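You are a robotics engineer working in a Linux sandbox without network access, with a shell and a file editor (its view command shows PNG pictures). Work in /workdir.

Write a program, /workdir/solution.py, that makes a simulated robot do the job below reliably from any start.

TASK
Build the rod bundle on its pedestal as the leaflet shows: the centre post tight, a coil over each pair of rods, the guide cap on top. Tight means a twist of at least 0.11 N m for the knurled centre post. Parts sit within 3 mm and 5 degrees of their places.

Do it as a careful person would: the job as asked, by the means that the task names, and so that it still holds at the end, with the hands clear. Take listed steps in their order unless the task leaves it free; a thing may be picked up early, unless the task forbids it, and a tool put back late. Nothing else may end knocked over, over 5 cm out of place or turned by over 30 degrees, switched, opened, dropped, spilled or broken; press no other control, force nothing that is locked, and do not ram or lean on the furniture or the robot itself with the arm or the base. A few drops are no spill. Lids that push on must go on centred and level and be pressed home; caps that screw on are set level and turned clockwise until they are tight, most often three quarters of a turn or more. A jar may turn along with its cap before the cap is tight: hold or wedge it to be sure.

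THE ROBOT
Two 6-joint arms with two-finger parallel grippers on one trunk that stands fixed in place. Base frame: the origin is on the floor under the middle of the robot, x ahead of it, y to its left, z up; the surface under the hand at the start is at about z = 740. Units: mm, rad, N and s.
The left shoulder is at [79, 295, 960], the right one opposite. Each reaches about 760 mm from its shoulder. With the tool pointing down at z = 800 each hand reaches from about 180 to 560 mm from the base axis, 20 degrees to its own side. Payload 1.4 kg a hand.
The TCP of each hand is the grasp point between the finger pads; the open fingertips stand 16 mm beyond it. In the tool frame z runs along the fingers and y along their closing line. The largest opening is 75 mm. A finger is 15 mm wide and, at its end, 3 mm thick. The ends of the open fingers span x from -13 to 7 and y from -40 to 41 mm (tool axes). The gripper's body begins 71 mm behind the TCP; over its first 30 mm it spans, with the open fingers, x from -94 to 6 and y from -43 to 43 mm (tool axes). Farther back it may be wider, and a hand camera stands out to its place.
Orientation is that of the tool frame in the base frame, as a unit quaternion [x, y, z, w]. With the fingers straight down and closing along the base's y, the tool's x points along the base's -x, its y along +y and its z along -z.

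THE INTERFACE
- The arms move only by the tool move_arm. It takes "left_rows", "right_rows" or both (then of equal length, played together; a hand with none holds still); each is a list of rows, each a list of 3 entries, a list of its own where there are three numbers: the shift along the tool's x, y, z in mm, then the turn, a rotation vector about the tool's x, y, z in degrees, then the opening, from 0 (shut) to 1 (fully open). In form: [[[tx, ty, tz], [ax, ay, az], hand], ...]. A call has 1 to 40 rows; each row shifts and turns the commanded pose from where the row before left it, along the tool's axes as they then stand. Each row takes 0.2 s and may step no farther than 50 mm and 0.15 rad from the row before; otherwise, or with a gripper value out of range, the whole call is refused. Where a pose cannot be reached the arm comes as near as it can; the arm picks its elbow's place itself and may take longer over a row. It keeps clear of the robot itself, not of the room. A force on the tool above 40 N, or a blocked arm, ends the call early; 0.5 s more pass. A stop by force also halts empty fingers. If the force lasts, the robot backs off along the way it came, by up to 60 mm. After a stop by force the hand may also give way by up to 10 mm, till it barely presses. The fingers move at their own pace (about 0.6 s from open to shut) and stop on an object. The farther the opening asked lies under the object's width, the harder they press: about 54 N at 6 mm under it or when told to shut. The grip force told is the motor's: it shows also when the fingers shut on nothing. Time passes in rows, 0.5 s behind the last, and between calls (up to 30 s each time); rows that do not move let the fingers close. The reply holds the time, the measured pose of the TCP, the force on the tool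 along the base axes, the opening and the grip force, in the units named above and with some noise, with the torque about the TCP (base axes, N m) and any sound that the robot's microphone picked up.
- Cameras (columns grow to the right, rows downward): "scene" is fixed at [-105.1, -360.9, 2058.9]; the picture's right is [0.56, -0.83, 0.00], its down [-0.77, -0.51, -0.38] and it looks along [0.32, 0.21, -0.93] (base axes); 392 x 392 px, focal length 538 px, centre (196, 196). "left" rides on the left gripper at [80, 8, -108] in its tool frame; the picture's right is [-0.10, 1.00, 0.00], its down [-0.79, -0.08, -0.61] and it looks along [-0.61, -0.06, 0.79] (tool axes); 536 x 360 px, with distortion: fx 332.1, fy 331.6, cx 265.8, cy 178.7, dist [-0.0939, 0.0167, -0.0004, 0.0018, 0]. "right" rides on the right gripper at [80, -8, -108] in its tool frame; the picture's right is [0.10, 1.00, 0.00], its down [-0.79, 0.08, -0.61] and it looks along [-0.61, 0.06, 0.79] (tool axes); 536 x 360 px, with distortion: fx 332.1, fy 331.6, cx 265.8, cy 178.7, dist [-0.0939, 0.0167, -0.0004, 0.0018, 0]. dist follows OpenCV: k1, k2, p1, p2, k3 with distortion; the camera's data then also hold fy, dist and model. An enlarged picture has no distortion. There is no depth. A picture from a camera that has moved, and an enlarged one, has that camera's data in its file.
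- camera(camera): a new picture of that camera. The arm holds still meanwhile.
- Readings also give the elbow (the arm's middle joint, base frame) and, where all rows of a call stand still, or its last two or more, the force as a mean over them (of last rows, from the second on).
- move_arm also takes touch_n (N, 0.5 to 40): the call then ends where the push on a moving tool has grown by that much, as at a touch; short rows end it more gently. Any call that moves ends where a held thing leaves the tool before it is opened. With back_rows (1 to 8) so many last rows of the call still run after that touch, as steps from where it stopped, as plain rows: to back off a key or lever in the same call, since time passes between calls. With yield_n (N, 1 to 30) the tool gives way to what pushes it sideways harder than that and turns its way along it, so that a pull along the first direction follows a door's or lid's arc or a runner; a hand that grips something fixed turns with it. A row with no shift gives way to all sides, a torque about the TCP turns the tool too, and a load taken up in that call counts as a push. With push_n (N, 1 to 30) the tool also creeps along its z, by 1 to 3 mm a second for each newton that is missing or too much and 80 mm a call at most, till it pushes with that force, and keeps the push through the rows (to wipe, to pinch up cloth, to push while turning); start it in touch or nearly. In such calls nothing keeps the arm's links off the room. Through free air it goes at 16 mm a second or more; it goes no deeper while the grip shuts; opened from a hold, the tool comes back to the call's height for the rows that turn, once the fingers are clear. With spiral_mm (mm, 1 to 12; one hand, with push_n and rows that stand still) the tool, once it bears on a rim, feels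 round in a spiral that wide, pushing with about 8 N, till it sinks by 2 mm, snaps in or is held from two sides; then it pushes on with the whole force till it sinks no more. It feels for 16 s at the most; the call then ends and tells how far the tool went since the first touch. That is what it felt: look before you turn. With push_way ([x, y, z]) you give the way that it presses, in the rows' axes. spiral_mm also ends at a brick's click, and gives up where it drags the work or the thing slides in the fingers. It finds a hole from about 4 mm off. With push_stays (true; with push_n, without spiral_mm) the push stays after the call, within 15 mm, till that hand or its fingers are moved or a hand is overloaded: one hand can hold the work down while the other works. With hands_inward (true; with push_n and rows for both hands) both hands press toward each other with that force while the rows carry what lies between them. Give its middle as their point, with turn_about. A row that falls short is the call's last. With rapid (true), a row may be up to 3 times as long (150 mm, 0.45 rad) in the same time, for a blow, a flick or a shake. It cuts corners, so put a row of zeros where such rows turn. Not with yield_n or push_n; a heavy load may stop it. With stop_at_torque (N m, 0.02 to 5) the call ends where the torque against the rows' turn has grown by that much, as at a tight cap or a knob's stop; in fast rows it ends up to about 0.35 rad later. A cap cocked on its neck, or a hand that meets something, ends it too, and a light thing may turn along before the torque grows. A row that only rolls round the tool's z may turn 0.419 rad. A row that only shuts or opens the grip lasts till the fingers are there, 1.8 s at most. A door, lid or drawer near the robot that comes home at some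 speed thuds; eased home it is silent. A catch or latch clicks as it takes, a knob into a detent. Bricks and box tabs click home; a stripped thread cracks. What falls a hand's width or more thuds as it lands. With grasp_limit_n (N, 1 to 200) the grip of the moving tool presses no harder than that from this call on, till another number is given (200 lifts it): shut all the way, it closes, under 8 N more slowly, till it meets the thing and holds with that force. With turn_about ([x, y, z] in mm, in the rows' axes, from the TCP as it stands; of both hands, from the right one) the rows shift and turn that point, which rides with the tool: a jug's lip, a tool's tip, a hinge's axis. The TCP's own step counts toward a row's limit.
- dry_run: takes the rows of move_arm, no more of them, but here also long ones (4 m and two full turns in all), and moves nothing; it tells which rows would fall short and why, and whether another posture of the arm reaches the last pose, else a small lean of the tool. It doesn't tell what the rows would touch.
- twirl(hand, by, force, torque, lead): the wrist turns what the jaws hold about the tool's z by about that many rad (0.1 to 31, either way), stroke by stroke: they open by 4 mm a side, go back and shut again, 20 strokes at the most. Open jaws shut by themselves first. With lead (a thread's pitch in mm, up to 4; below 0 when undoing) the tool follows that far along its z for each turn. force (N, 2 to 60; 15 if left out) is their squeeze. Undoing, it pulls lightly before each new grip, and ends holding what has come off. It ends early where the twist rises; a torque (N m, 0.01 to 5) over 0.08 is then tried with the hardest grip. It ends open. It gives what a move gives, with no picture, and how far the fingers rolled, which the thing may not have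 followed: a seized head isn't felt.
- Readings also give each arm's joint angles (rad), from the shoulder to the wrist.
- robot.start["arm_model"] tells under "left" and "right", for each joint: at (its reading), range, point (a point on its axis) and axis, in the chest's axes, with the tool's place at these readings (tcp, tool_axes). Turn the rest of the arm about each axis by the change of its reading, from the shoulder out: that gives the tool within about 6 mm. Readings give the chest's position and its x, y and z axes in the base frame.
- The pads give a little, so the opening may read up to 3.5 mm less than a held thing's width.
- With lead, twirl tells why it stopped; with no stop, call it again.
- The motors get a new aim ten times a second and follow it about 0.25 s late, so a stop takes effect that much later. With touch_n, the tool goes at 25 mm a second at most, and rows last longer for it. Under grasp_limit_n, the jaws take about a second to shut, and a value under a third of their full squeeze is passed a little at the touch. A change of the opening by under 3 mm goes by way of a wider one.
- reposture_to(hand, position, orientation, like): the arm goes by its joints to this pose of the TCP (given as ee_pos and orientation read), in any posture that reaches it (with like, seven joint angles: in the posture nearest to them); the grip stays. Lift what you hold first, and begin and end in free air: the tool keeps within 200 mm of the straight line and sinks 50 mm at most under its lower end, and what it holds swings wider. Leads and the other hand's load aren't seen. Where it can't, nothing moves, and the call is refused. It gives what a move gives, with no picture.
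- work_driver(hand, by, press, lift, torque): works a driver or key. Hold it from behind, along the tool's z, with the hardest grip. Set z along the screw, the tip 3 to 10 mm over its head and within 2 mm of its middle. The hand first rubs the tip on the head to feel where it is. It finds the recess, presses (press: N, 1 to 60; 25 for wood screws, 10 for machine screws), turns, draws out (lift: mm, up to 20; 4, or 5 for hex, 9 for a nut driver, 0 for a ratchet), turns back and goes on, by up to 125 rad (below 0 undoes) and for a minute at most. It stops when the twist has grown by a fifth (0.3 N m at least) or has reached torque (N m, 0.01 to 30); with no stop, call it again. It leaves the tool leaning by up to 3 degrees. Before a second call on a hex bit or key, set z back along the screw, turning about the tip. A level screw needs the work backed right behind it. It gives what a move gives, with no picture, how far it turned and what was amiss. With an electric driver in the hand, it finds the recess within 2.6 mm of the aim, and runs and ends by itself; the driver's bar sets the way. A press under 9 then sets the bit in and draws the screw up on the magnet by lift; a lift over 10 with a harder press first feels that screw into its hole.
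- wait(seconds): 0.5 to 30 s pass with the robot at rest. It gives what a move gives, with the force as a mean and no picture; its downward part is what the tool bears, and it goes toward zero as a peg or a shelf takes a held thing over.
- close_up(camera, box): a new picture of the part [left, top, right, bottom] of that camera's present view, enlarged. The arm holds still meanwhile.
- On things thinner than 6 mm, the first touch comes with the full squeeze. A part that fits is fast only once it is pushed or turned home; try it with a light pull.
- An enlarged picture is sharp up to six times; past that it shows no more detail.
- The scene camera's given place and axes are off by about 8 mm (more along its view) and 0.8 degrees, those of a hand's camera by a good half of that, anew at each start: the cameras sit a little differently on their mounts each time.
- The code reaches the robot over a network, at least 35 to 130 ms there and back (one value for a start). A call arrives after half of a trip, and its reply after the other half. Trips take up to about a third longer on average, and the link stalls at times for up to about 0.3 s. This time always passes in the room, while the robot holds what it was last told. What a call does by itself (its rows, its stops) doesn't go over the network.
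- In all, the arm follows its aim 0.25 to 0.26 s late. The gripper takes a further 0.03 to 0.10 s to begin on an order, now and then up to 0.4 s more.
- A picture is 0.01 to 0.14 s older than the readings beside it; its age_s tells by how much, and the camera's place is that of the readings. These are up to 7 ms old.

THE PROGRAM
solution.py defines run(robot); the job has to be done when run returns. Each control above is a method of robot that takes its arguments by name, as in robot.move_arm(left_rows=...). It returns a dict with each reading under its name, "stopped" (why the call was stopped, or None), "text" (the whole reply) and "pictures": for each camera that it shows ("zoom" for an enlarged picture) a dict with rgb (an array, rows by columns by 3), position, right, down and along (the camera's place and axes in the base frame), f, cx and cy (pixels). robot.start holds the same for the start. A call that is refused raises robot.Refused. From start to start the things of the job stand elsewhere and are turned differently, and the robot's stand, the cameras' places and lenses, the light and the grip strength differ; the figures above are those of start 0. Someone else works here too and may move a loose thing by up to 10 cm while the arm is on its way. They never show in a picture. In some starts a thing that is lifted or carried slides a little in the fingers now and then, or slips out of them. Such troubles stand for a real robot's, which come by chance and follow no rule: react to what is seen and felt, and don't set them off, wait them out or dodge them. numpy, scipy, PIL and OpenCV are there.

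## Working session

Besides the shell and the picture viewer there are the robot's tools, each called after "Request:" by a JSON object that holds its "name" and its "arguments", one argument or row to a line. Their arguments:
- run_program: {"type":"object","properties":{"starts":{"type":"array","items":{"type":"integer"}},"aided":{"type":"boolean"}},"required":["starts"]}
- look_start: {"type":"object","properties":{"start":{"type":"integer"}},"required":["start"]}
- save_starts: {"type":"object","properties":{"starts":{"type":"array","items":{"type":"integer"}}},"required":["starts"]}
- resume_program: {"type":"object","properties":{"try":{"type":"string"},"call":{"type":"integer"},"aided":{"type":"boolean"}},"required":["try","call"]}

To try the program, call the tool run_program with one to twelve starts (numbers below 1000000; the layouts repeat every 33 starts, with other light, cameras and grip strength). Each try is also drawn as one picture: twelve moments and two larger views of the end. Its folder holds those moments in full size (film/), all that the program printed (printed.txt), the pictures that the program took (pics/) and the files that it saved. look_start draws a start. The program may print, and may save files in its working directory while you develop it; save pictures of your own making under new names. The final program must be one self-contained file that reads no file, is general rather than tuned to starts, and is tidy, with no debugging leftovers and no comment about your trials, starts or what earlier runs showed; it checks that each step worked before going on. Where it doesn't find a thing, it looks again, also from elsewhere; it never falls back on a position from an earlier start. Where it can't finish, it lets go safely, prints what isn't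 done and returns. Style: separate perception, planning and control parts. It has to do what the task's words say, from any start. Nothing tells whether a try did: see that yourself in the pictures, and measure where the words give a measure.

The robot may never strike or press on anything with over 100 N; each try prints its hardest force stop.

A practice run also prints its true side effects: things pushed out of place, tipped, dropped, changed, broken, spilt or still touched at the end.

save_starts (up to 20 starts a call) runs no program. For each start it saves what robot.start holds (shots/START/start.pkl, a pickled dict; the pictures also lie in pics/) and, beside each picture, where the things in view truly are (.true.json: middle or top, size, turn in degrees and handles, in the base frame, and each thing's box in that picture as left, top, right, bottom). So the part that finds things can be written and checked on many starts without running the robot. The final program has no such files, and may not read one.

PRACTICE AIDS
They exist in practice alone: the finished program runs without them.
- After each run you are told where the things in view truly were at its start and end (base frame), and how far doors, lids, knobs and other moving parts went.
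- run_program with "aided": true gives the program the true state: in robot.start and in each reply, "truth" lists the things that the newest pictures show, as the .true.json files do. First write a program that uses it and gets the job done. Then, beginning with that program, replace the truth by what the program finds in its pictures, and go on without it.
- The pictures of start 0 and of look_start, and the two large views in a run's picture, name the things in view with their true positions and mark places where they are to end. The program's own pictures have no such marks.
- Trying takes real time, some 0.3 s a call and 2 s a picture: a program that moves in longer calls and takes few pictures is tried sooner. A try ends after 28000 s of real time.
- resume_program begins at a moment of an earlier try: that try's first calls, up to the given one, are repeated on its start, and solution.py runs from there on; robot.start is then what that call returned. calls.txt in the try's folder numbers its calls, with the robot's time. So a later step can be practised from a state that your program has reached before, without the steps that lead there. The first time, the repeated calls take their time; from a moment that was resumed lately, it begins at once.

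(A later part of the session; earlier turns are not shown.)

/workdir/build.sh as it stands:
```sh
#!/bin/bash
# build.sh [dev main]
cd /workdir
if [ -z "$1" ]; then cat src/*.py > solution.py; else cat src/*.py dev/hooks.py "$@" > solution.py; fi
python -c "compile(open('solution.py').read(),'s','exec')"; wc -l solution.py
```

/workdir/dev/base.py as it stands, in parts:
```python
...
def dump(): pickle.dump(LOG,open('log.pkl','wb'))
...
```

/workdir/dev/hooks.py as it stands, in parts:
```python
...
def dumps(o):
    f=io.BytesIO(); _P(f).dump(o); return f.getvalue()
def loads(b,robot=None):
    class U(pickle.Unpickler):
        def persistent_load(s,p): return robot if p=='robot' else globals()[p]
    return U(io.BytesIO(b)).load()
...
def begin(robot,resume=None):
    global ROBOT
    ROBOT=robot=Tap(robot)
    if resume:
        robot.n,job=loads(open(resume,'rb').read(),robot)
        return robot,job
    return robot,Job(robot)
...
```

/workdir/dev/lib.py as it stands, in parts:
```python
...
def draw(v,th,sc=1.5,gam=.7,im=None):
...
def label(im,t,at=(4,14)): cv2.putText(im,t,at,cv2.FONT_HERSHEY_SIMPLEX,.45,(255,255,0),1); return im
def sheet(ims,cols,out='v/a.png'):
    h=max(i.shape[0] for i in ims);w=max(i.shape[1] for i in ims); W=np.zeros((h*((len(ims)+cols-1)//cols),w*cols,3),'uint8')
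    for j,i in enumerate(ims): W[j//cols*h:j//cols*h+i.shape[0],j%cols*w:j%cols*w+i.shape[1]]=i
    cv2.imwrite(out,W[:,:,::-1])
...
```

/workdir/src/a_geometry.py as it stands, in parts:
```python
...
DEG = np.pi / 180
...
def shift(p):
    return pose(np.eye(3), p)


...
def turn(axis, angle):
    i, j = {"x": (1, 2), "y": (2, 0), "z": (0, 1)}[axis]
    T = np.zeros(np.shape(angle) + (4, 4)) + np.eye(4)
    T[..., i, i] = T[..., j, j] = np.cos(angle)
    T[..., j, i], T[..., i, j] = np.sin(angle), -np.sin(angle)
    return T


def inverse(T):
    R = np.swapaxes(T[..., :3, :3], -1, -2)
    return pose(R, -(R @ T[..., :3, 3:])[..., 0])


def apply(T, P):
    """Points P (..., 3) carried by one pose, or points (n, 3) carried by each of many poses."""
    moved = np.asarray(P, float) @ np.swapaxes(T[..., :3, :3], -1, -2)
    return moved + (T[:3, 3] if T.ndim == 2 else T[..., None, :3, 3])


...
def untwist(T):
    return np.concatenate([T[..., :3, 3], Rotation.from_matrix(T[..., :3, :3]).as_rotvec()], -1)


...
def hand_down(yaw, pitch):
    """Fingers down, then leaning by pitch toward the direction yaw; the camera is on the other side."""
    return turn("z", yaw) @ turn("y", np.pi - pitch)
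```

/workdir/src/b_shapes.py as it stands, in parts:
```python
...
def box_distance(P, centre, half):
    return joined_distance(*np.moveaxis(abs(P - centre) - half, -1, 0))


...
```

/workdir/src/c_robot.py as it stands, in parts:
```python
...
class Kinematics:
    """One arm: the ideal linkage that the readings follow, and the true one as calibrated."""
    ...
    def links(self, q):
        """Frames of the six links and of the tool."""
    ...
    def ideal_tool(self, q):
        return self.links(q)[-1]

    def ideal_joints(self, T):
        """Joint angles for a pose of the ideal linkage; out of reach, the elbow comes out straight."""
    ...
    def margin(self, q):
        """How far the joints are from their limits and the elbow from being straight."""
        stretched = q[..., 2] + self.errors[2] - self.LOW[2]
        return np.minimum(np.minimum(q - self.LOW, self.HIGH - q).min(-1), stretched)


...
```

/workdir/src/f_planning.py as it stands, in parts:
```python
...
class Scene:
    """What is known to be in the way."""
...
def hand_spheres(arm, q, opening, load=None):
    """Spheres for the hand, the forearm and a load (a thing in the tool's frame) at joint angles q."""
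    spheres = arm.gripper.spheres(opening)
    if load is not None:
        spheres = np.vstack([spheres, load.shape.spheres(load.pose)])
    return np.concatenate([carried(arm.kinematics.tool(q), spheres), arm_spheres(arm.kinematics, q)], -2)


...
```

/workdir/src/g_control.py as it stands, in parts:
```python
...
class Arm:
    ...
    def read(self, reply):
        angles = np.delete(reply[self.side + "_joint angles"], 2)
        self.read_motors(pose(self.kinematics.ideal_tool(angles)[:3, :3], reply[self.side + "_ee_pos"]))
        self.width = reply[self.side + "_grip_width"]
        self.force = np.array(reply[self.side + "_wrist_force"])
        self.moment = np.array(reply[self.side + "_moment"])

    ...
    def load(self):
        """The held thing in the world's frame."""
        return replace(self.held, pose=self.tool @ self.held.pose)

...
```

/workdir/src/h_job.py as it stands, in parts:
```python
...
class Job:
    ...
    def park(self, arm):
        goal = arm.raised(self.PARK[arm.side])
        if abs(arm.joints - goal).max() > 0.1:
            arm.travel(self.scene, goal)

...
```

View /workdir/runs/024_start29/film.png

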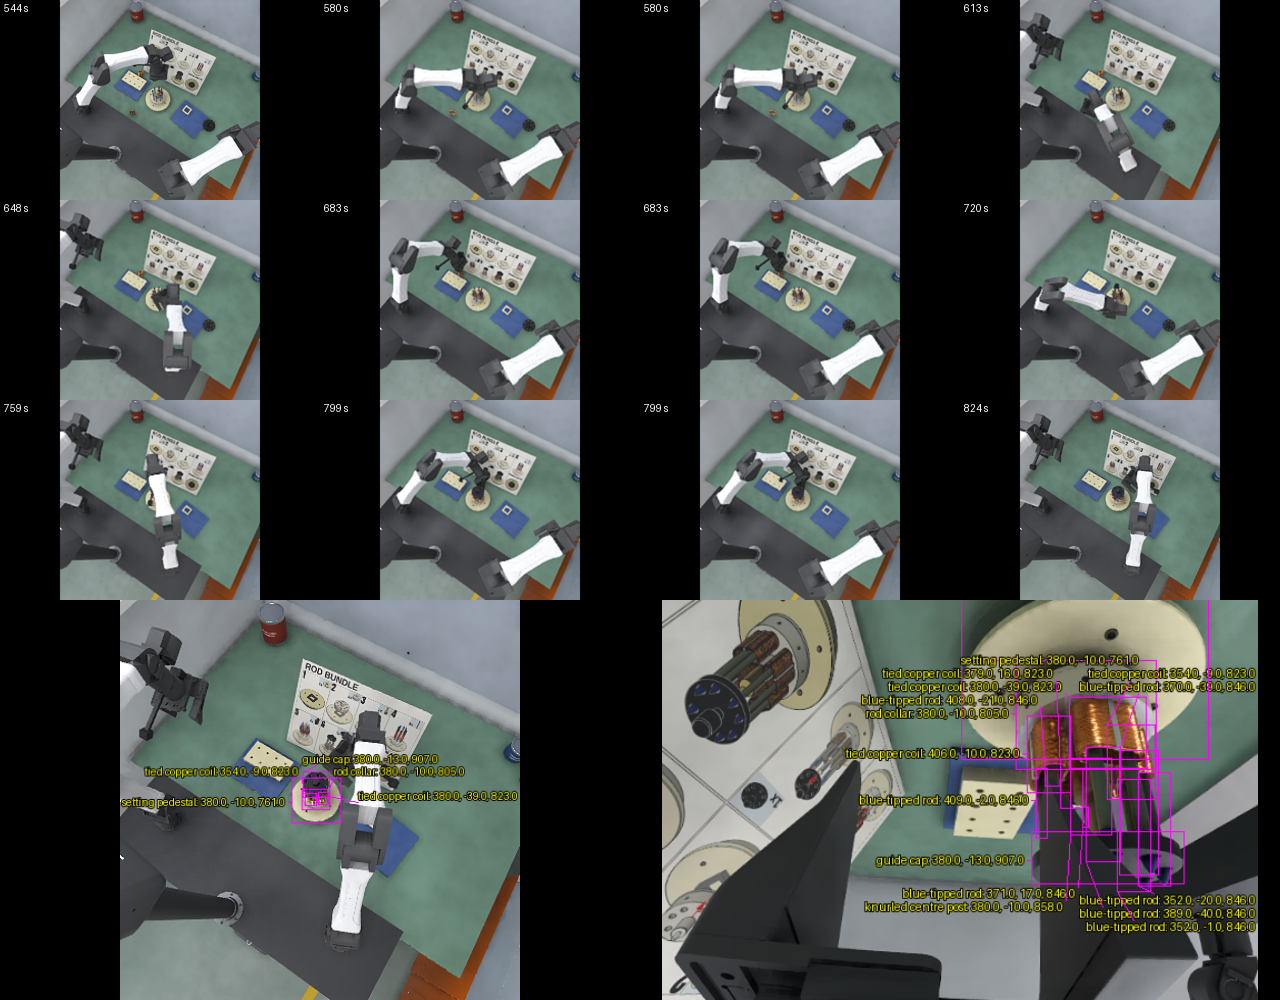

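```bash
cd /workdir && cat dev/show.py dev/tr.py && python - <<'EOF'
import pickle
s,log=pickle.load(open('runs/024_start29/log.pkl','rb'))
n,k,r=log[-1]
import json
print(json.dumps(r['truth'],default=str)[:2500])
EOF
sed -n '/\[437/,/\[449/p' runs/024_start29/printed.txt | cut -c1-170
```

```text
exec(open('/workdir/dev/lib.py').read())
N=loads(open(sys.argv[1]+'/notes.pkl','rb').read())
if len(sys.argv)>2:
    lo,hi=map(int,sys.argv[2].split('-')); N=[n for n in N if lo<=n[1]<=hi]
if len(sys.argv)>3: N=[n for n in N if n[0] in sys.argv[3].split(',')]
sheet([label(draw(v,th,1.),f'{n} {tag} {th.score if th else 0:.2f}') for tag,n,v,th,*_ in N[:12]],3)
import pickle,sys,numpy as np
start,log=pickle.load(open(sys.argv[1]+'/log.pkl','rb')); name=sys.argv[2]; off=int(sys.argv[3]) if len(sys.argv)>3 else 0
for i,(n,k,r) in enumerate(log):
    if 'truth' in r:
        T=r['truth']
        if isinstance(T,dict): T=[t for v in T.values() for t in (v['things'] if isinstance(v,dict) else v)]
        out=[f"{np.round(t['centre'],1)} y{t['yaw']} t{t.get('tilt')}" for t in T if name in t['name']]
        if out: print(off+i+1,round(r.get('t',0)),' | '.join(out))
[{"name": "rod collar", "centre": [380.0, -10.0, 805.0], "size": [88.0, 88.0, 65.0], "yaw": 89.0, "tilt": 0, "foot_top_z": [773.0, 838.0]}, {"name": "blue-tipped rod", "centre": [352.0, -20.0, 846.0], "size": [8.0, 8.0, 120.0], "yaw": -136.0, "tilt": 1, "foot_top_z": [786.0, 906.0]}, {"name": "blue-tipped rod", "centre": [390.0, 17.0, 846.0], "size": [8.0, 8.0, 120.0], "yaw": -58.0, "tilt": 1, "foot_top_z": [786.0, 906.0]}, {"name": "blue-tipped rod", "centre": [389.0, -40.0, 846.0], "size": [8.0, 8.0, 120.0], "yaw": -123.0, "tilt": 1, "foot_top_z": [786.0, 906.0]}, {"name": "blue-tipped rod", "centre": [408.0, -21.0, 846.0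], "size": [8.0, 8.0, 120.0], "yaw": 105.0, "tilt": 1, "foot_top_z": [786.0, 906.0]}, {"name": "blue-tipped rod", "centre": [352.0, -1.0, 846.0], "size": [8.0, 8.0, 120.0], "yaw": 176.0, "tilt": 1, "foot_top_z": [786.0, 906.0]}, {"name": "blue-tipped rod", "centre": [371.0, 17.0, 846.0], "size": [8.0, 8.0, 120.0], "yaw": -5.0, "tilt": 1, "foot_top_z": [786.0, 906.0]}, {"name": "blue-tipped rod", "centre": [370.0, -39.0, 846.0], "size": [8.0, 8.0, 120.0], "yaw": -3.0, "tilt": 1, "foot_top_z": [786.0, 906.0]}, {"name": "blue-tipped rod", "centre": [409.0, -2.0, 846.0], "size": [8.0, 8.0, 120.0], "yaw": -92.0, "tilt": 1, "foot_top_z": [786.0, 906.0]}, {"name": "tied copper coil", "centre": [380.0, -39.0, 823.0], "size": [20.0, 39.0, 34.0], "yaw": -93.0, "tilt": 0, "foot_top_z": [806.0, 840.0]}, {"name": "tied copper coil", "centre": [406.0, -10.0, 823.0], "size": [20.0, 39.0, 34.0], "yaw": -178.0, "tilt": 0, "foot_top_z": [806.0, 840.0]}, {"name": "tied copper coil", "centre": [354.0, -9.0, 823.0], "size": [20.0, 39.0, 34.0], "yaw": -2.0, "tilt": 0, "foot_top_z": [806.0, 840.0]}, {"name": "tied copper coil", "centre": [379.0, 16.0, 823.0], "size": [20.0, 39.0, 34.0], "yaw": 91.0, "tilt": 0, "foot_top_z": [806.0, 840.0]}, {"name": "guide cap", "centre": [380.0, -13.0, 907.0], "size": [78.0, 78.0, 34.0], "yaw": 179.0, "tilt": 0, "foot_top_z": [890.0, 924.0]}, {"name": "knurled centre post", "centre": [380.0, -10.0, 858.0], "size": [22.0, 22.0, 64.0], "yaw": -127.0, "tilt": 0, "foot_top_z": [826.0, 890.0]}, {"name": "setting pedestal", "centre": [380.0, -10.0, 761.0], "size": [164.0, 164.0, 42.0], "yaw": -90.0, "tilt": 0, "foot_top_z": [740.0, 782.0]}]
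[437 751s] place: cap [384.5 -11.3 898. ] 0 1.60
[439 759s] held: cap [383.4 -10.5 947.2] tilt 0.4 sc 0.89/178 [ 0.6  0.   0.2 -0.   0.2  0.2]
[439 759s] see: collar [384.2 -11.1 805.5] tilt 0.2 sc 0.00/0 [0. 0. 0. 0. 0. 0.]
[439 759s] tip: rod [412.3 -21.4 845.9] tilt 0.0 sc 0.00/0 [0. 0. 0.]
[439 759s] tip: rod [393.5 -39.5 845.9] tilt 0.0 sc 0.00/0 [0. 0. 0.]
[439 759s] tip: rod [412.9  -1.7 845.9] tilt 0.0 sc 0.00/0 [0. 0. 0.]
[439 759s] tip: rod [373.7 -39.9 845.9] tilt 0.8 sc 0.75/39 [-0.4 -2.  -0. ]
[439 759s] tip: rod [394.7  17.4 846. ] tilt 0.0 sc 0.00/0 [0. 0. 0.]
[439 759s] tip: rod [355.7 -20.6 846.1] tilt 0.2 sc 0.20/9 [ 0.1 -0.6 -0. ]
[439 759s] tip: rod [375.1  16.3 846.1] tilt 1.3 sc 0.50/11 [ 0.7 -2.6 -0. ]
[439 759s] tip: rod [356.2  -1.9 846.1] tilt 0.6 sc 0.78/38 [ 0.1 -1.7 -0. ]
[440 761s] peck: [-1.1 -3.8 -6.7] [3.9 3.5 1.2]
[441 762s] sink: [-0.5 -3.2 -1. ] 0.00 [-4.9 -4.5  0.6]
[445 766s] see: pedestal [384.1 -11.3 755.8] tilt 0.0 sc 0.96/26 [ 0.1 -0.4 -0.2  0.   0.  -0. ]
[445 766s] see: collar [383.8 -11.5 805.1] tilt 0.1 sc 0.86/18 [-0.5 -0.4 -0.4 -0.1 -0.1 -0. ]
[445 766s] confirm: cap [384.  -13.2 906.6] tilt 0.8 sc 0.54/122 [-0.4 -1.8 -0.4  0.6 -0.4 -0.2] 0.36
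[447 767s] see: pedestal [384.1 -10.9 756. ] tilt 0.0 sc 0.00/0 [0. 0. 0. 0. 0. 0.]
[447 767s] see: collar [384.2 -11.1 805.5] tilt 0.2 sc 0.00/0 [0. 0. 0. 0. 0. 0.]
[447 767s] confirm: cap [384.6 -12.5 907. ] tilt 0.8 sc 0.46/102 [ 0.2 -1.3 -0.1 -0.9 -0.2 -0.6] 0.27
[449 769s] see: pedestal [384.1 -11.  755.9] tilt 0.0 sc 0.93/13 [ 0.  -0.1 -0.1  0.  -0.  -0. ]
```

```bash
cd /workdir && python dev/show.py 024_start29 439-452 held,confirm 2>&1 | tail -3
```

```text
    N=loads(open(sys.argv[1]+'/notes.pkl','rb').read())
            ~~~~^^^^^^^^^^^^^^^^^^^^^^^^^^^^^^^
FileNotFoundError: [Errno 2] No such file or directory: '024_start29/notes.pkl'
```

```bash
cd /workdir && python dev/show.py runs/024_start29 439-449 held,confirm,see 2>&1 | tail -3
```

```text
(no output)
```

View /workdir/v/a.png

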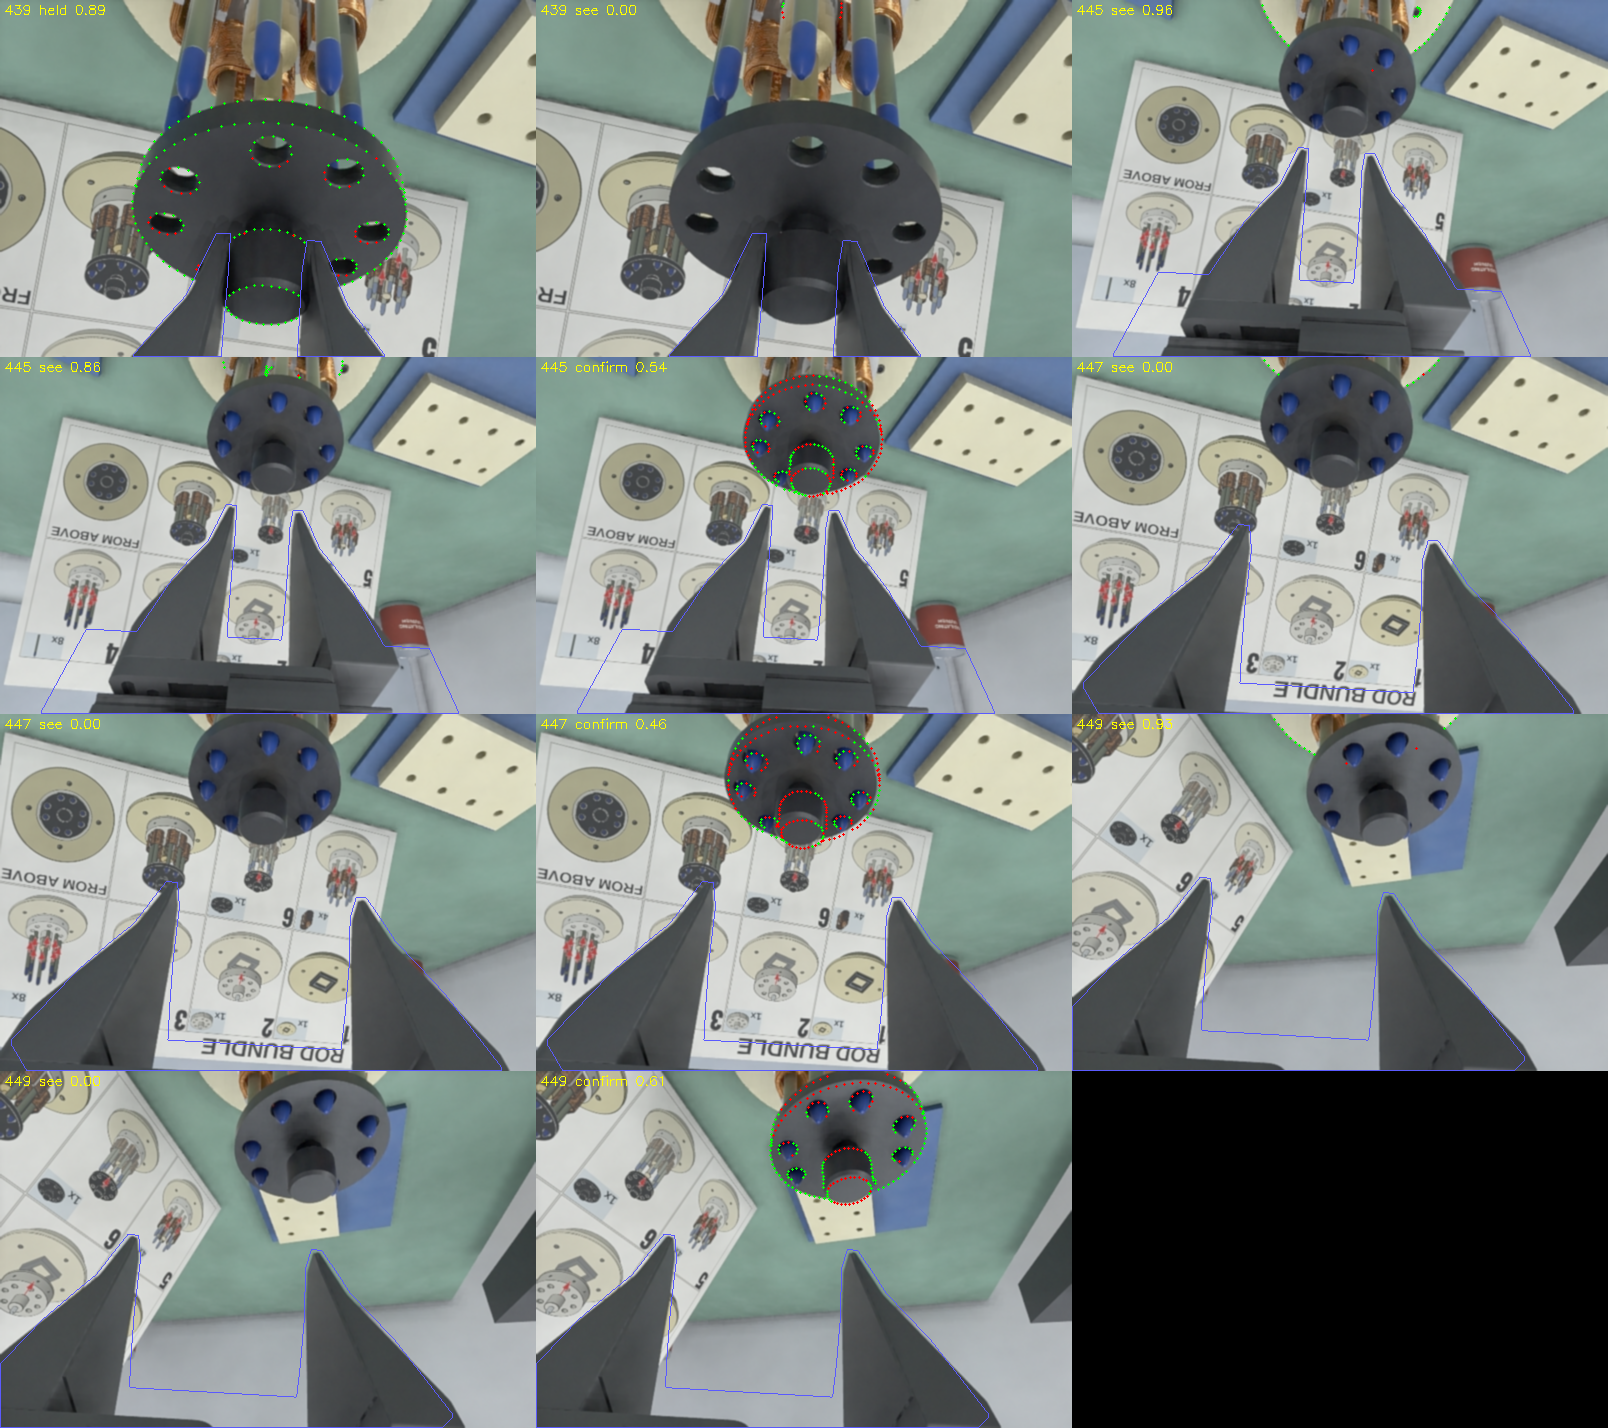

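```bash
cd /workdir && python dev/tr.py runs/024_start29 coil 321 | awk '{k=$0; sub(/^[0-9]+ [0-9]+ /,"",k); if(k!=p) print; p=k}' | tail -32 | cut -c1-200; python dev/show.py runs/024_start29 456-480 confirm 2>&1 | tail -3
```

```text
339 580 [379. -42. 943.] y-91.0 t4 | [408.  -9. 823.] y-175.0 t0 | [479. 199. 761.] y53.0 t17 | [213.  80. 757.] y-163.0 t0
341 582 [380. -37. 917.] y-91.0 t3 | [408.  -9. 823.] y-175.0 t0 | [479. 199. 761.] y53.0 t17 | [213.  80. 757.] y-163.0 t0
342 584 [381. -39. 904.] y-91.0 t3 | [408.  -9. 823.] y-175.0 t0 | [479. 199. 761.] y53.0 t17 | [213.  80. 757.] y-163.0 t0
343 585 [381. -40. 885.] y-91.0 t3 | [408.  -9. 823.] y-175.0 t0 | [479. 199. 761.] y53.0 t17 | [213.  80. 757.] y-163.0 t0
345 587 [380. -39. 823.] y-93.0 t0 | [408.  -9. 823.] y-175.0 t0 | [479. 199. 761.] y53.0 t17 | [213.  80. 757.] y-163.0 t0
352 0 [408.  -9. 823.] y-175.0 t0 | [479. 199. 761.] y53.0 t17 | [213.  80. 757.] y-163.0 t0
359 618 [408.  -9. 823.] y-175.0 t0 | [479. 199. 761.] y53.0 t17 | [211.  80. 757.] y-163.0 t0
361 620 [408.  -9. 823.] y-175.0 t0 | [479. 199. 761.] y53.0 t17 | [209.  77. 795.] y-163.0 t1
362 627 [408.  -9. 823.] y-175.0 t0 | [479. 199. 761.] y53.0 t17 | [384.  18. 948.] y89.0 t1
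364 630 [408.  -9. 823.] y-175.0 t0 | [479. 199. 761.] y53.0 t17 | [383.  17. 914.] y89.0 t0
365 631 [408.  -9. 823.] y-175.0 t0 | [479. 199. 761.] y53.0 t17 | [384.  20. 900.] y89.0 t1
366 632 [408.  -9. 823.] y-175.0 t0 | [479. 199. 761.] y53.0 t17 | [384.  19. 881.] y89.0 t1
368 634 [408. -10. 823.] y-175.0 t0 | [479. 199. 761.] y53.0 t17 | [379.  17. 823.] y101.0 t0
372 0 [380. -39. 823.] y-93.0 t0 | [408. -10. 823.] y-175.0 t0 | [479. 199. 761.] y53.0 t17 | [379.  17. 823.] y101.0 t0
386 668 [380. -39. 823.] y-93.0 t0 | [408. -10. 823.] y-175.0 t0 | [479. 199. 761.] y53.0 t17 | [379.  16. 823.] y91.0 t0
394 0 [408. -10. 823.] y-175.0 t0 | [479. 199. 761.] y53.0 t17 | [379.  16. 823.] y91.0 t0
399 686 [408. -10. 823.] y-175.0 t0 | [479. 198. 761.] y53.0 t17 | [379.  16. 823.] y91.0 t0
401 689 [408. -10. 823.] y-175.0 t0 | [476. 198. 800.] y54.0 t18 | [379.  16. 823.] y91.0 t0
402 694 [408. -10. 823.] y-175.0 t0 | [353. -14. 948.] y-1.0 t0 | [379.  16. 823.] y91.0 t0
404 697 [408. -10. 823.] y-175.0 t0 | [348.  -7. 913.] y-1.0 t1 | [379.  16. 823.] y91.0 t0
405 698 [408. -10. 823.] y-175.0 t0 | [351. -10. 889.] y-1.0 t0 | [379.  16. 823.] y91.0 t0
406 699 [408. -10. 823.] y-175.0 t0 | [348.  -7. 885.] y-1.0 t1 | [379.  16. 823.] y91.0 t0
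407 700 [408. -10. 823.] y-175.0 t0 | [350.  -9. 823.] y-5.0 t0 | [379.  16. 823.] y91.0 t0
409 0 [380. -39. 823.] y-93.0 t0 | [408. -10. 823.] y-175.0 t0 | [350.  -9. 823.] y-5.0 t0 | [379.  16. 823.] y91.0 t0
420 725 [380. -39. 823.] y-93.0 t0 | [408. -10. 823.] y-175.0 t0 | [354.  -9. 823.] y-1.0 t1 | [379.  16. 823.] y91.0 t0
421 726 [380. -39. 823.] y-93.0 t0 | [408. -10. 823.] y-175.0 t0 | [354.  -9. 823.] y-1.0 t0 | [379.  16. 823.] y91.0 t0
430 0 [408. -10. 823.] y-175.0 t0 | [354.  -9. 823.] y-1.0 t0 | [379.  16. 823.] y91.0 t0
439 0 [380. -39. 823.] y-93.0 t0 | [408. -10. 823.] y-175.0 t0 | [354.  -9. 823.] y-1.0 t0 | [379.  16. 823.] y91.0 t0
441 762 [380. -39. 823.] y-93.0 t0 | [408. -10. 823.] y-175.0 t0 | [354.  -9. 823.] y-2.0 t0 | [379.  16. 823.] y91.0 t0
449 0 [408. -10. 823.] y-175.0 t0 | [354.  -9. 823.] y-2.0 t0 | [379.  16. 823.] y91.0 t0
451 0 [380. -39. 823.] y-93.0 t0 | [408. -10. 823.] y-175.0 t0 | [354.  -9. 823.] y-2.0 t0 | [379.  16. 823.] y91.0 t0
465 802 [380. -39. 823.] y-93.0 t0 | [406. -10. 823.] y-178.0 t0 | [354.  -9. 823.] y-2.0 t0 | [379.  16. 823.] y91.0 t0
```

View /workdir/v/a.png

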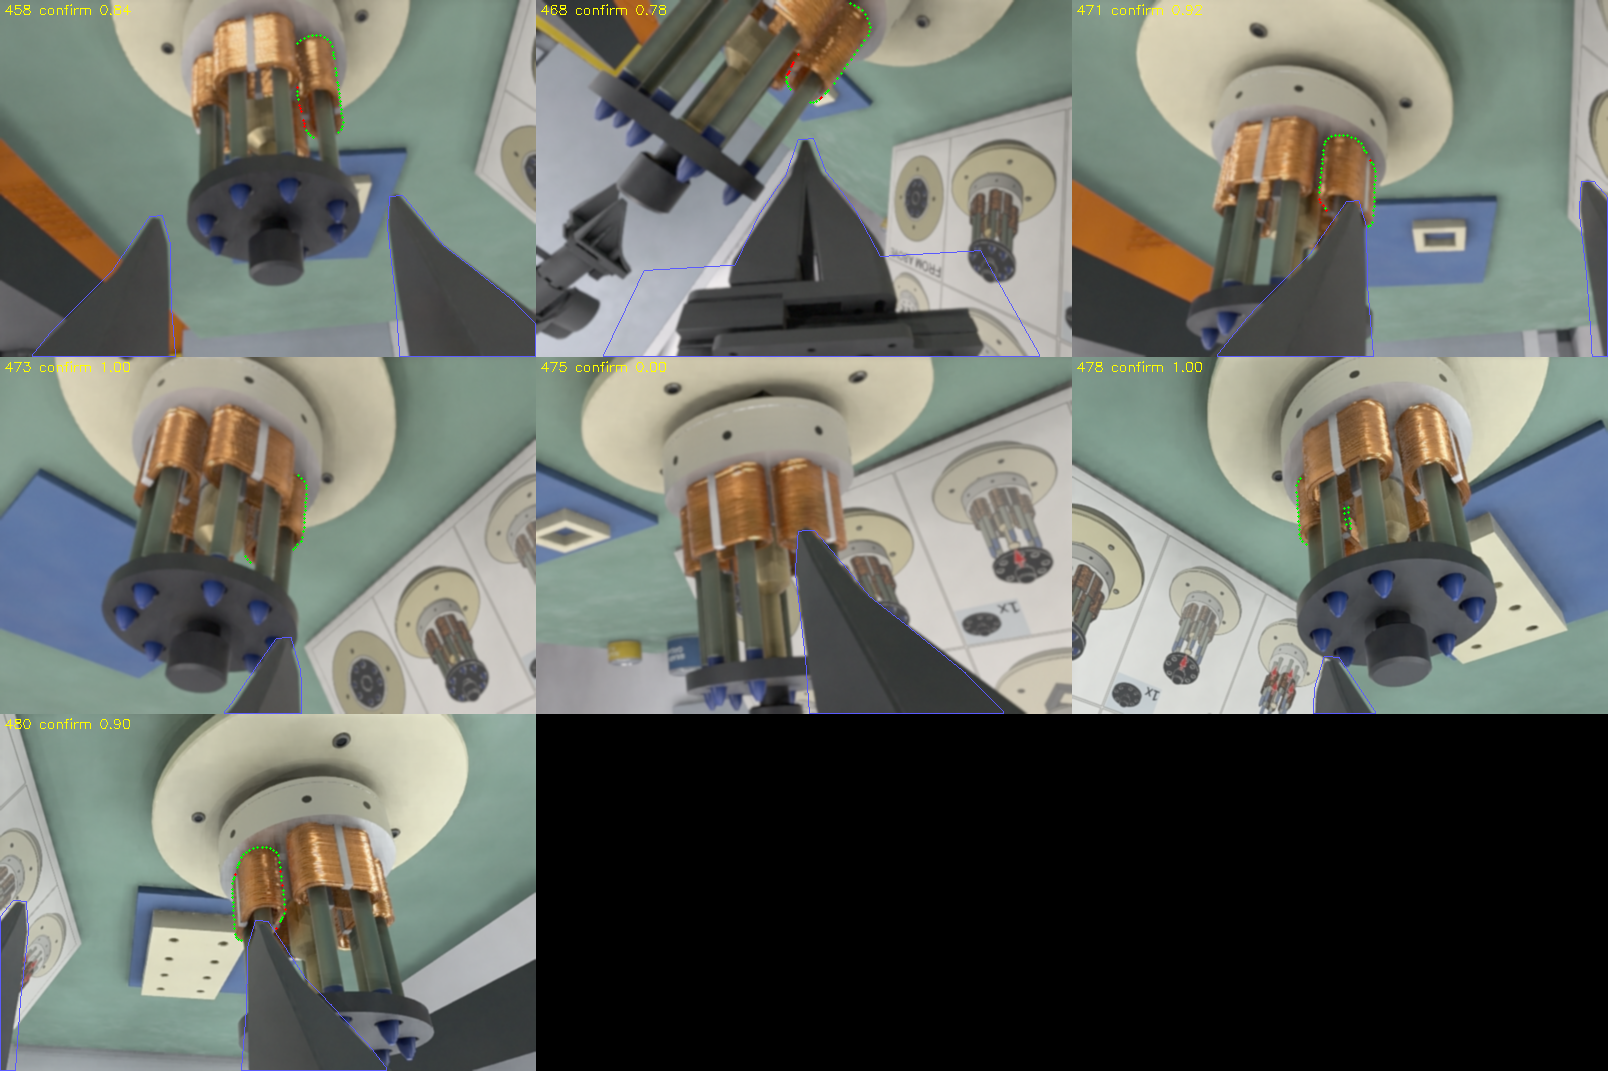

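```bash
cd /workdir && grep -E "^\[(340|363|403) " runs/024_start29/printed.txt | cut -c1-150; python - <<'EOF'
exec(open('/workdir/dev/lib.py').read())
N=loads(open('runs/024_start29/notes.pkl','rb').read())
N=[n for n in N if n[1] in (340,363,403) and n[0] in('held','see','tip')]
sheet([label(draw(v,th,1.),f'{n} {tag} {th.score if th else 0:.2f}') for tag,n,v,th,*_ in N if tag!='tip'],2)
EOF
```

```text
[340 580s] held: coil [383.6 -40.7 943.2] tilt 0.8 sc 0.86/30 [ 0.7 -0.1  0.4  0.6 -0.9 -0.2]
[340 580s] see: collar [384.2 -11.1 805.5] tilt 0.2 sc 0.00/0 [0. 0. 0. 0. 0. 0.]
[340 580s] tip: rod [393.6 -38.1 845.9] tilt 0.6 sc 0.81/21 [ 0.3  2.  -0. ]
[340 580s] tip: rod [374.1 -37.5 845.9] tilt 0.4 sc 0.72/38 [ 0.4  1.6 -0. ]
[363 627s] held: coil [384.1  17.  948.1] tilt 1.1 sc 1.00/36 [ 0.3  0.2  0.3 -0.3 -0.1 -0.1]
[363 627s] see: collar [384.2 -11.1 805.5] tilt 0.2 sc 0.00/0 [0. 0. 0. 0. 0. 0.]
[363 627s] tip: rod [394.7  17.2 846. ] tilt 0.1 sc 0.59/16 [ 0.1 -0.3 -0. ]
[363 627s] tip: rod [374.4  17.4 846.1] tilt 0.5 sc 0.57/26 [-0.9 -0.4  0.1]
[403 694s] held: coil [356.5 -13.2 948.2] tilt 0.2 sc 1.00/35 [ 0.4  0.   0.2 -0.1 -0.  -0.3]
[403 694s] see: collar [384.2 -11.1 805.5] tilt 0.2 sc 0.00/0 [0. 0. 0. 0. 0. 0.]
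[403 694s] tip: rod [355.1 -19.4 845.9] tilt 0.8 sc 0.76/19 [-0.9  1.6 -0.2]
[403 694s] tip: rod [355.7   0.1 845.9] tilt 0.8 sc 0.83/34 [-0.8  1.6 -0.2]
```

View /workdir/v/a.png

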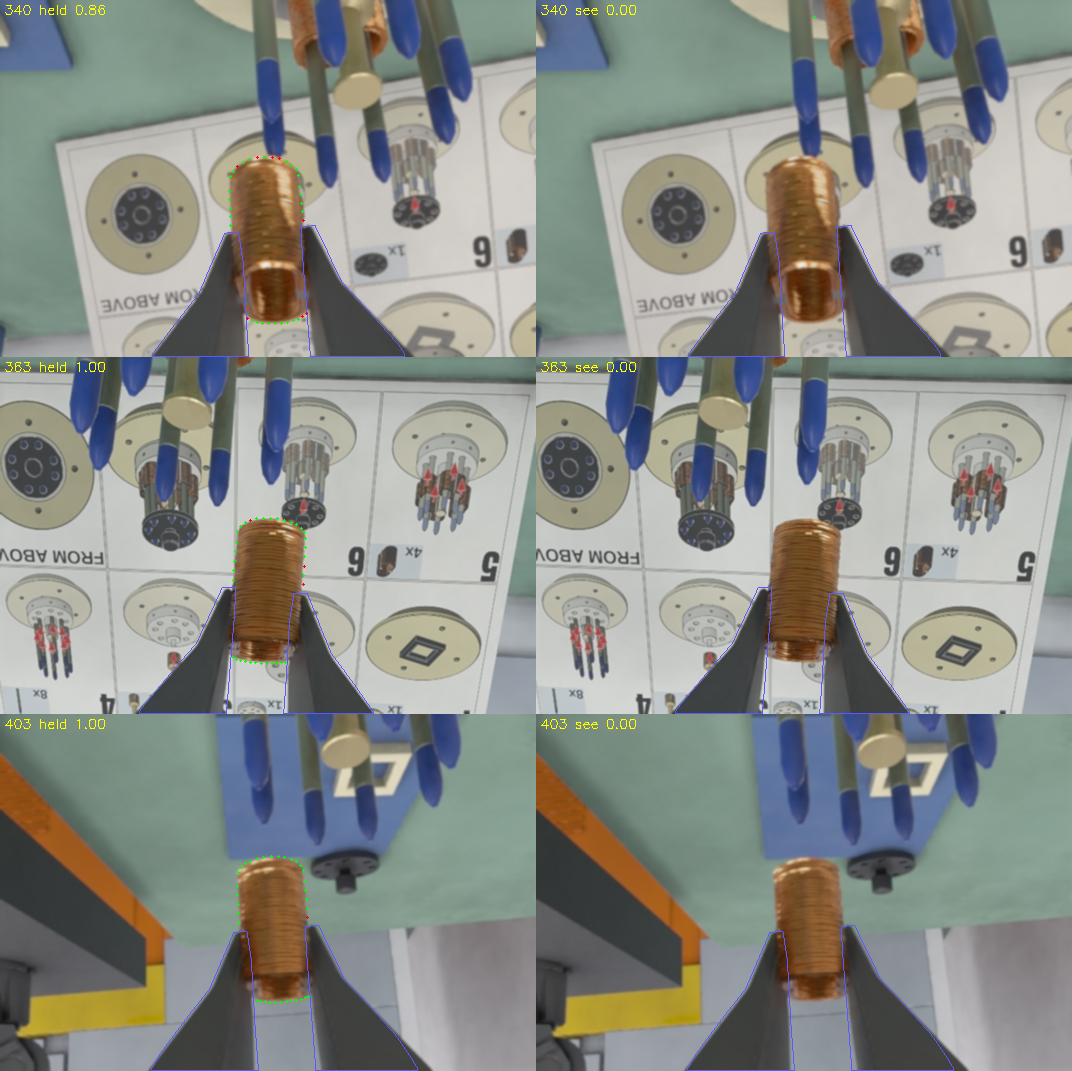

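```bash
cd /workdir && cat dev/lib.py | head -40; cat dev/sub.py; cat dev/world.py; python - <<'EOF'
exec(open('/workdir/dev/lib.py').read())
s,log=pickle.load(open('runs/024_start29/log.pkl','rb'))
K=Kinematics('right')
for i in (353-322-2,353-322,353-322+1):
    n,k,r=log[i]
    if 'right_joint angles' not in r: continue
    q=np.delete(r['right_joint angles'],2); print(n,q, r['text'][:600] if i==353-322 else '')
    for F in K.links(q): print('  ',F[:3,3],F[:3,2])
    print('cam',apply(K.ideal_tool(q),(80,-8,-108)))
EOF
```

```text
import glob,pickle,sys,time,os,json
for _f in sorted(glob.glob('/workdir/src/*.py')): exec(compile(open(_f).read(),_f,'exec'))
np.set_printoptions(precision=2,suppress=True,linewidth=220)
def draw(v,th,sc=1.5,gam=.7,im=None):
    if im is None:
        im=cv2.resize((255*(np.clip(v.image,0,255)/255.)**gam).astype('uint8'),None,fx=sc,fy=sc,interpolation=cv2.INTER_CUBIC)
        cs,_=cv2.findContours(cv2.resize(v.hidden,None,fx=sc,fy=sc,interpolation=cv2.INTER_NEAREST),cv2.RETR_LIST,cv2.CHAIN_APPROX_NONE); cv2.drawContours(im,cs,-1,(90,90,255),1)
    if th is None: return im
    E=visible_edges(v,th.shape,th.pose)
    if len(E)==0: return im
    q,n,w=match_edges(v,th.pose,E,3); p=v.project(apply(th.pose,E[:,:3])); e=((q-p)*n).sum(1)
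    for p,e,w in zip(p,e,w): cv2.circle(im,tuple(int(x) for x in (p+.5)*sc),1,(0,255,0) if abs(e)<1.2 and w>.3 else (255,0,0),-1)
    return im
def label(im,t,at=(4,14)): cv2.putText(im,t,at,cv2.FONT_HERSHEY_SIMPLEX,.45,(255,255,0),1); return im
def sheet(ims,cols,out='v/a.png'):
    h=max(i.shape[0] for i in ims);w=max(i.shape[1] for i in ims); W=np.zeros((h*((len(ims)+cols-1)//cols),w*cols,3),'uint8')
    for j,i in enumerate(ims): W[j//cols*h:j//cols*h+i.shape[0],j%cols*w:j%cols*w+i.shape[1]]=i
    cv2.imwrite(out,W[:,:,::-1])
def learn(make,p,data,rounds=4,fixed=(),sig=1.):
    """make(p,D)->shape; data: dicts v,th(prior). shared dimensions"""
    names=list(p)
    for rnd in range(rounds):
        H=np.diag([1e9 if n in fixed else sig**-2 for n in names]);b=np.zeros(len(p))
        for D in data:
            v=D['v']; M=make(p,D); th=fit_edges(v,Thing(M,D['th'].pose,D['cov'])); D['th']=th; T=th.pose; c=apply(inverse(T),v.eye)
            E0=M.edges(c); Ev=visible_edges(v,M,T)
            if len(Ev)<12: continue
            vis=(abs(E0[:,None,:3]-Ev[None,:,:3]).sum(2)<1e-9).any(1)
            q,n,w=match_edges(v,T,E0[vis],5 if rnd<rounds-2 else 3)
            res=lambda T,E:((q-v.project(apply(T,E[vis][:,:3])))*n).sum(1)
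            e=res(T,E0); Es=[make({**p,k:p[k]+1e-4},D).edges(c) for k in names]
            if any(len(E)!=len(E0) for E in Es): continue
            Jp=np.array([(res(T,E)-e)/1e-4 for E in Es]).T; Jt=np.array([(res(T@twist(1e-5*x),E0)-e)/1e-5 for x in np.eye(6)]).T
            W=np.sqrt(w/(1+(e/(3 if rnd<rounds-2 else 1.2))**2)**2); Jp*=W[:,None];Jt*=W[:,None];e=e*W
            K=np.linalg.solve(Jt.T@Jt+np.linalg.inv(D['cov']),Jt.T@Jp); H+=Jp.T@Jp-Jp.T@Jt@K; b-=Jp.T@e-K.T@(Jt.T@e)
        p={k:p[k]+x for k,x in zip(names,np.linalg.solve(H,b))}
    print({k:round(float(x),2) for k,x in p.items()},'score',np.mean([D['th'].score for D in data]).round(3)); return p
def sub(cls):
    def make(p,D=None):
        s=cls.__new__(cls); s.__dict__.update(p); s.__init__(); return s
def sub(p,*pairs):
    s=open(p).read()
    for a,b in pairs:
        assert s.count(a)==1,(p,a,s.count(a))
        s=s.replace(a,b)
    open(p,'w').write(s)
def between(p,a,b,new):
    s=open(p).read(); i=s.index(a); j=s.index(b,i) if b else len(s)
    open(p,'w').write(s[:i]+new+s[j:])
exec(open('/workdir/dev/lib.py').read())
class R: n=0;t=0
ROBOT=R()
def truth_of(n):
    out=[]
    for f in sorted(glob.glob(f'/workdir/shots/{n}/pics/*.true.json')):
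        for t in json.load(open(f))['things']:
            if not any(o['name']==t['name'] and o['centre']==t['centre'] for o in out): out.append(t)
    return out
def world(n):
    class Fake: start=pickle.load(open(f'/workdir/shots/{n}/start.pkl','rb'))
    job=Job(Fake); sc=job.scene; T=truth_of(n)
    get=lambda s:[t for t in T if s in t['name']]
    rods=get('tipped rod'); mid=np.mean([r['centre'] for r in rods],0)
    ped=get('pedestal'); P=np.array(ped[0]['centre'][:2]) if ped else np.array(get('rod board')[0]['centre'][:2])+(0,-215)
    job.pedestal=Thing(PEDESTAL,shift((*P,772)),fitted=True)
    sc.things=[job.pedestal,Thing(LEAFLET,shift((P[0]+155,P[1],740)),fitted=True),Thing(RACK,shift((mid[0],mid[1],766))@turn('z',(rods[0]['yaw']+90)*DEG))]
    for name,shape in(('tipped rod',ROD),('collar',COLLAR),('post',POST),('coil',COIL),('cap',CAP)):
        for t in get(name):
            R_=turn('z',(t['yaw']+(90 if shape is COIL and 0 else 0))*DEG)@turn('y',t['tilt']*DEG)
            sc.things.append(Thing(shape,shift(t['centre'])@R_@shift(-shape.middle)))
    sc.bounds=np.array([(170,-750),(1000,640)])
    return job
move_arm [1.03 0.52 1.67 0.98 1.51 0.74] 
   [  60. -300.  960.] [0. 0. 1.]
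   [  70.36 -282.9   960.  ] [0.26 0.42 0.87]
   [ 137.99 -171.3  1189.5 ] [ 0.42  0.7  -0.58]
   [ 259.63   29.43 1097.1 ] [-0.01 -0.02 -1.  ]
   [ 258.57   27.7  1023.13] [-0.06  0.01 -1.  ]
   [ 258.57   27.7  1023.13] [-0.06  0.01 -1.  ]
   [206.18  16.1  859.69] [-0.06  0.01 -1.  ]
cam [138.57 -14.92 971.92]
move_arm [ 1.04  0.47  1.9   0.51  1.26 -0.05] t: 608.4
left_ee_pos: [313.1, 365.5, 1029.7]
left_orientation: [-0.128, 0.983, 0.014, 0.131]
left_wrist_force: [2.6, -0.2, 1.4]
left_moment: [0.04, -0.01, 0.07]
left_grip_width: 75.0
left_grip_force: 0.1
left_joint angles: [-0.257, -0.099, 0.0, 1.709, 1.267, 1.567, 0.003]
left_elbow: [55.8, 297.8, 1222.7]
right_ee_pos: [207.5, 44.5, 826.0]
right_orientation: [-0.523, 0.829, 0.196, 0.041]
right_wrist_force: [1.9, 2.2, -0.2]
right_moment: [-0.04, -0.02, -0.03]
right_grip_width: 35.8
right_grip_force: 0.0
right_joint angles: [1.037, 0.469, 0.0, 1.897, 0.513, 1.262, -0.049]
right_elbow: [127.8, -1
   [  60. -300.  960.] [0. 0. 1.]
   [  70.18 -282.78  960.  ] [0.23 0.39 0.89]
   [ 130.89 -180.06 1195.49] [ 0.36  0.6  -0.71]
   [ 239.96    4.49 1062.57] [ 0.13  0.22 -0.97]
   [249.74  21.03 991.11] [-0.14  0.37 -0.92]
   [249.74  21.03 991.11] [-0.14  0.37 -0.92]
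   [207.41  44.72 826.06] [-0.14  0.37 -0.92]
cam [193.26 -66.04 901.29]
move_arm [ 1.05  0.41  2.11  0.1   1.05 -0.67] 
   [  60. -300.  960.] [0. 0. 1.]
   [  69.97 -282.66  960.  ] [0.2  0.34 0.92]
   [ 121.82 -192.48 1202.64] [ 0.29  0.51 -0.81]
   [ 217.32  -26.37 1038.6 ] [ 0.25  0.43 -0.87]
   [235.7    5.6  974.44] [-0.22  0.62 -0.75]
   [235.7    5.6  974.44] [-0.22  0.62 -0.75]
   [208.45  77.27 820.46] [-0.22  0.62 -0.75]
cam [255.51 -45.68 848.67]
```

View /workdir/start0/pics/000_scene.png

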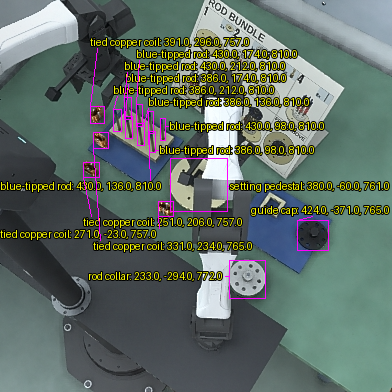

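```bash
cd /workdir && cat > dev/b1.py <<'EOF'
def run(robot):
    t0=time.time(); robot,job=begin(robot); rng=np.random.default_rng(0); out=[]
    for arm in job.arms: job.park(arm)
    for arm in job.arms:
        K=arm.kinematics; n=0
        while n<170 and time.time()-t0<420:
            p=np.array([rng.uniform(170,300),rng.uniform(-450,450),rng.uniform(750,900) if rng.random()<.75 else rng.uniform(900,1050)])
            T=shift(p)@hand_down(rng.uniform(-180,180)*DEG,rng.uniform(-40,80)*DEG)@turn('x',rng.uniform(-20,20)*DEG)
            q=K.ideal_joints(T)
            if K.margin(q)<0.1: continue
            S=hand_spheres(arm,q,40.); g=(box_distance(S[:,:3],*Scene.SHELF)-S[:,3]).min()
            gm=(np.hypot(S[:,0]-60,S[:,1])-S[:,3]).min()
            if not(-5<g<45 or (gm<90 and g>0)): continue
            mid=K.ideal_joints(shift((110,0,60))@T)
            if K.margin(mid)<0.05: continue
            path=np.vstack([arm.motors,np.linspace(arm.motors,mid,6)[1:],np.linspace(mid,q,3)[1:]]); tools=K.ideal_tool(path)
            rows=[[m[:3].tolist(),(m[3:]/DEG).tolist(),40/75] for m in untwist(inverse(tools[:-1])@tools[1:])]
            try: r=robot.robot.dry_run(**{arm.side+'_rows':rows})
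            except Exception as e: print('ref',e); continue
            n+=1; out.append((arm.side,q,g,gm,r['text']))
    pickle.dump(out,open('probe.pkl','wb')); print(len(out),time.time()-t0)
    for o in out[:8]: print(o)
EOF
./build.sh dev/b1.py
```

```text
2507 solution.py
```

Request:
{"name": "run_program", "arguments": {
  "starts": [0],
  "aided": true
}}

```text
start 0: the program ran to its end; ended at 28 s after 342 calls; force stops 0; side effects: none; picture: runs/025_start0/film.png
truly, at the start (base frame, mm): rod collar middle [233.0, -294.0, 772.0], turned -3.0 degrees; blue-tipped rod middle [386.0, 212.0, 810.0], turned -90.0 degrees; blue-tipped rod middle [386.0, 174.0, 810.0], turned -90.0 degrees; blue-tipped rod middle [386.0, 136.0, 810.0], turned -90.0 degrees; blue-tipped rod middle [386.0, 98.0, 810.0], turned -90.0 degrees; blue-tipped rod middle [430.0, 212.0, 810.0], turned -90.0 degrees; blue-tipped rod middle [430.0, 174.0, 810.0], turned -90.0 degrees; blue-tipped rod middle [430.0, 136.0, 810.0], turned -90.0 degrees; blue-tipped rod middle [430.0, 98.0, 810.0], turned -90.0 degrees; tied copper coil middle [251.0, 206.0, 757.0], turned -172.0 degrees; tied copper coil middle [271.0, -23.0, 757.0], turned 6.0 degrees; tied copper coil middle [391.0, 296.0, 757.0], turned -88.0 degrees; tied copper coil middle [331.0, 234.0, 765.0], turned 180.0 degrees; guide cap middle [424.0, -371.0, 765.0], turned 78.0 degrees; knurled centre post middle [421.0, -153.0, 765.0], turned -65.0 degrees; setting pedestal middle [380.0, -60.0, 761.0], turned -90.0 degrees
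truly, at the end (base frame, mm): rod collar middle [233.0, -294.0, 772.0], turned -3.0 degrees; blue-tipped rod middle [386.0, 212.0, 810.0], turned -90.0 degrees; blue-tipped rod middle [386.0, 174.0, 810.0], turned -90.0 degrees; blue-tipped rod middle [386.0, 136.0, 810.0], turned -90.0 degrees; blue-tipped rod middle [386.0, 98.0, 810.0], turned -90.0 degrees; blue-tipped rod middle [430.0, 212.0, 810.0], turned -90.0 degrees; blue-tipped rod middle [430.0, 174.0, 810.0], turned -90.0 degrees; blue-tipped rod middle [430.0, 136.0, 810.0], turned -90.0 degrees; blue-tipped rod middle [430.0, 98.0, 810.0], turned -90.0 degrees; tied copper coil middle [251.0, 206.0, 757.0], turned -172.0 degrees; tied copper coil middle [271.0, -23.0, 757.0], turned 6.0 degrees; tied copper coil middle [391.0, 296.0, 757.0], turned -88.0 degrees; tied copper coil middle [331.0, 234.0, 765.0], turned 180.0 degrees; guide cap middle [424.0, -371.0, 765.0], turned 78.0 degrees; knurled centre post middle [421.0, -153.0, 765.0], turned -65.0 degrees; collar board middle [406.0, -294.0, 749.0], turned -90.0 degrees
340 83.70392107963562
('left', array([1.22, 0.06, 1.56, 1.09, 1.84, 0.29]), np.float64(161.08373779277392), np.float64(63.397980942197165), 'every row is in reach')
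('left', array([ 1.2 ,  0.45,  1.77,  0.26,  1.55, -0.41]), np.float64(55.31504854192636), np.float64(68.43954841409837), 'every row is in reach')
('left', array([ 0.52,  0.49,  2.4 ,  0.51,  1.88, -0.09]), np.float64(4.790653209555636), np.float64(226.87125941775184), 'every row is in reach')
('left', array([ 1.34, -0.38,  2.78, -0.17,  2.56,  0.46]), np.float64(-2.57383083003333), np.float64(80.11590413800609), 'every row is in reach')
('left', array([0.51, 0.29, 2.46, 0.25, 1.54, 1.6 ]), np.float64(41.258397898002215), np.float64(151.49161105194824), 'every row is in reach')
('left', array([0.76, 0.2 , 1.96, 0.85, 1.24, 1.31]), np.float64(56.49060534968246), np.float64(87.95903676512158), 'every row is in reach')
('left', array([1.08, 0.6 , 1.87, 0.17, 1.65, 0.18]), np.float64(14.17695723507876), np.float64(102.44068678538932), 'every row is in reach')
('left', array([ 0.65, -0.26,  2.42,  0.88,  1.75,  0.33]), np.float64(31.33996270295945), np.float64(192.46848818888196), 'every row is in reach')
```

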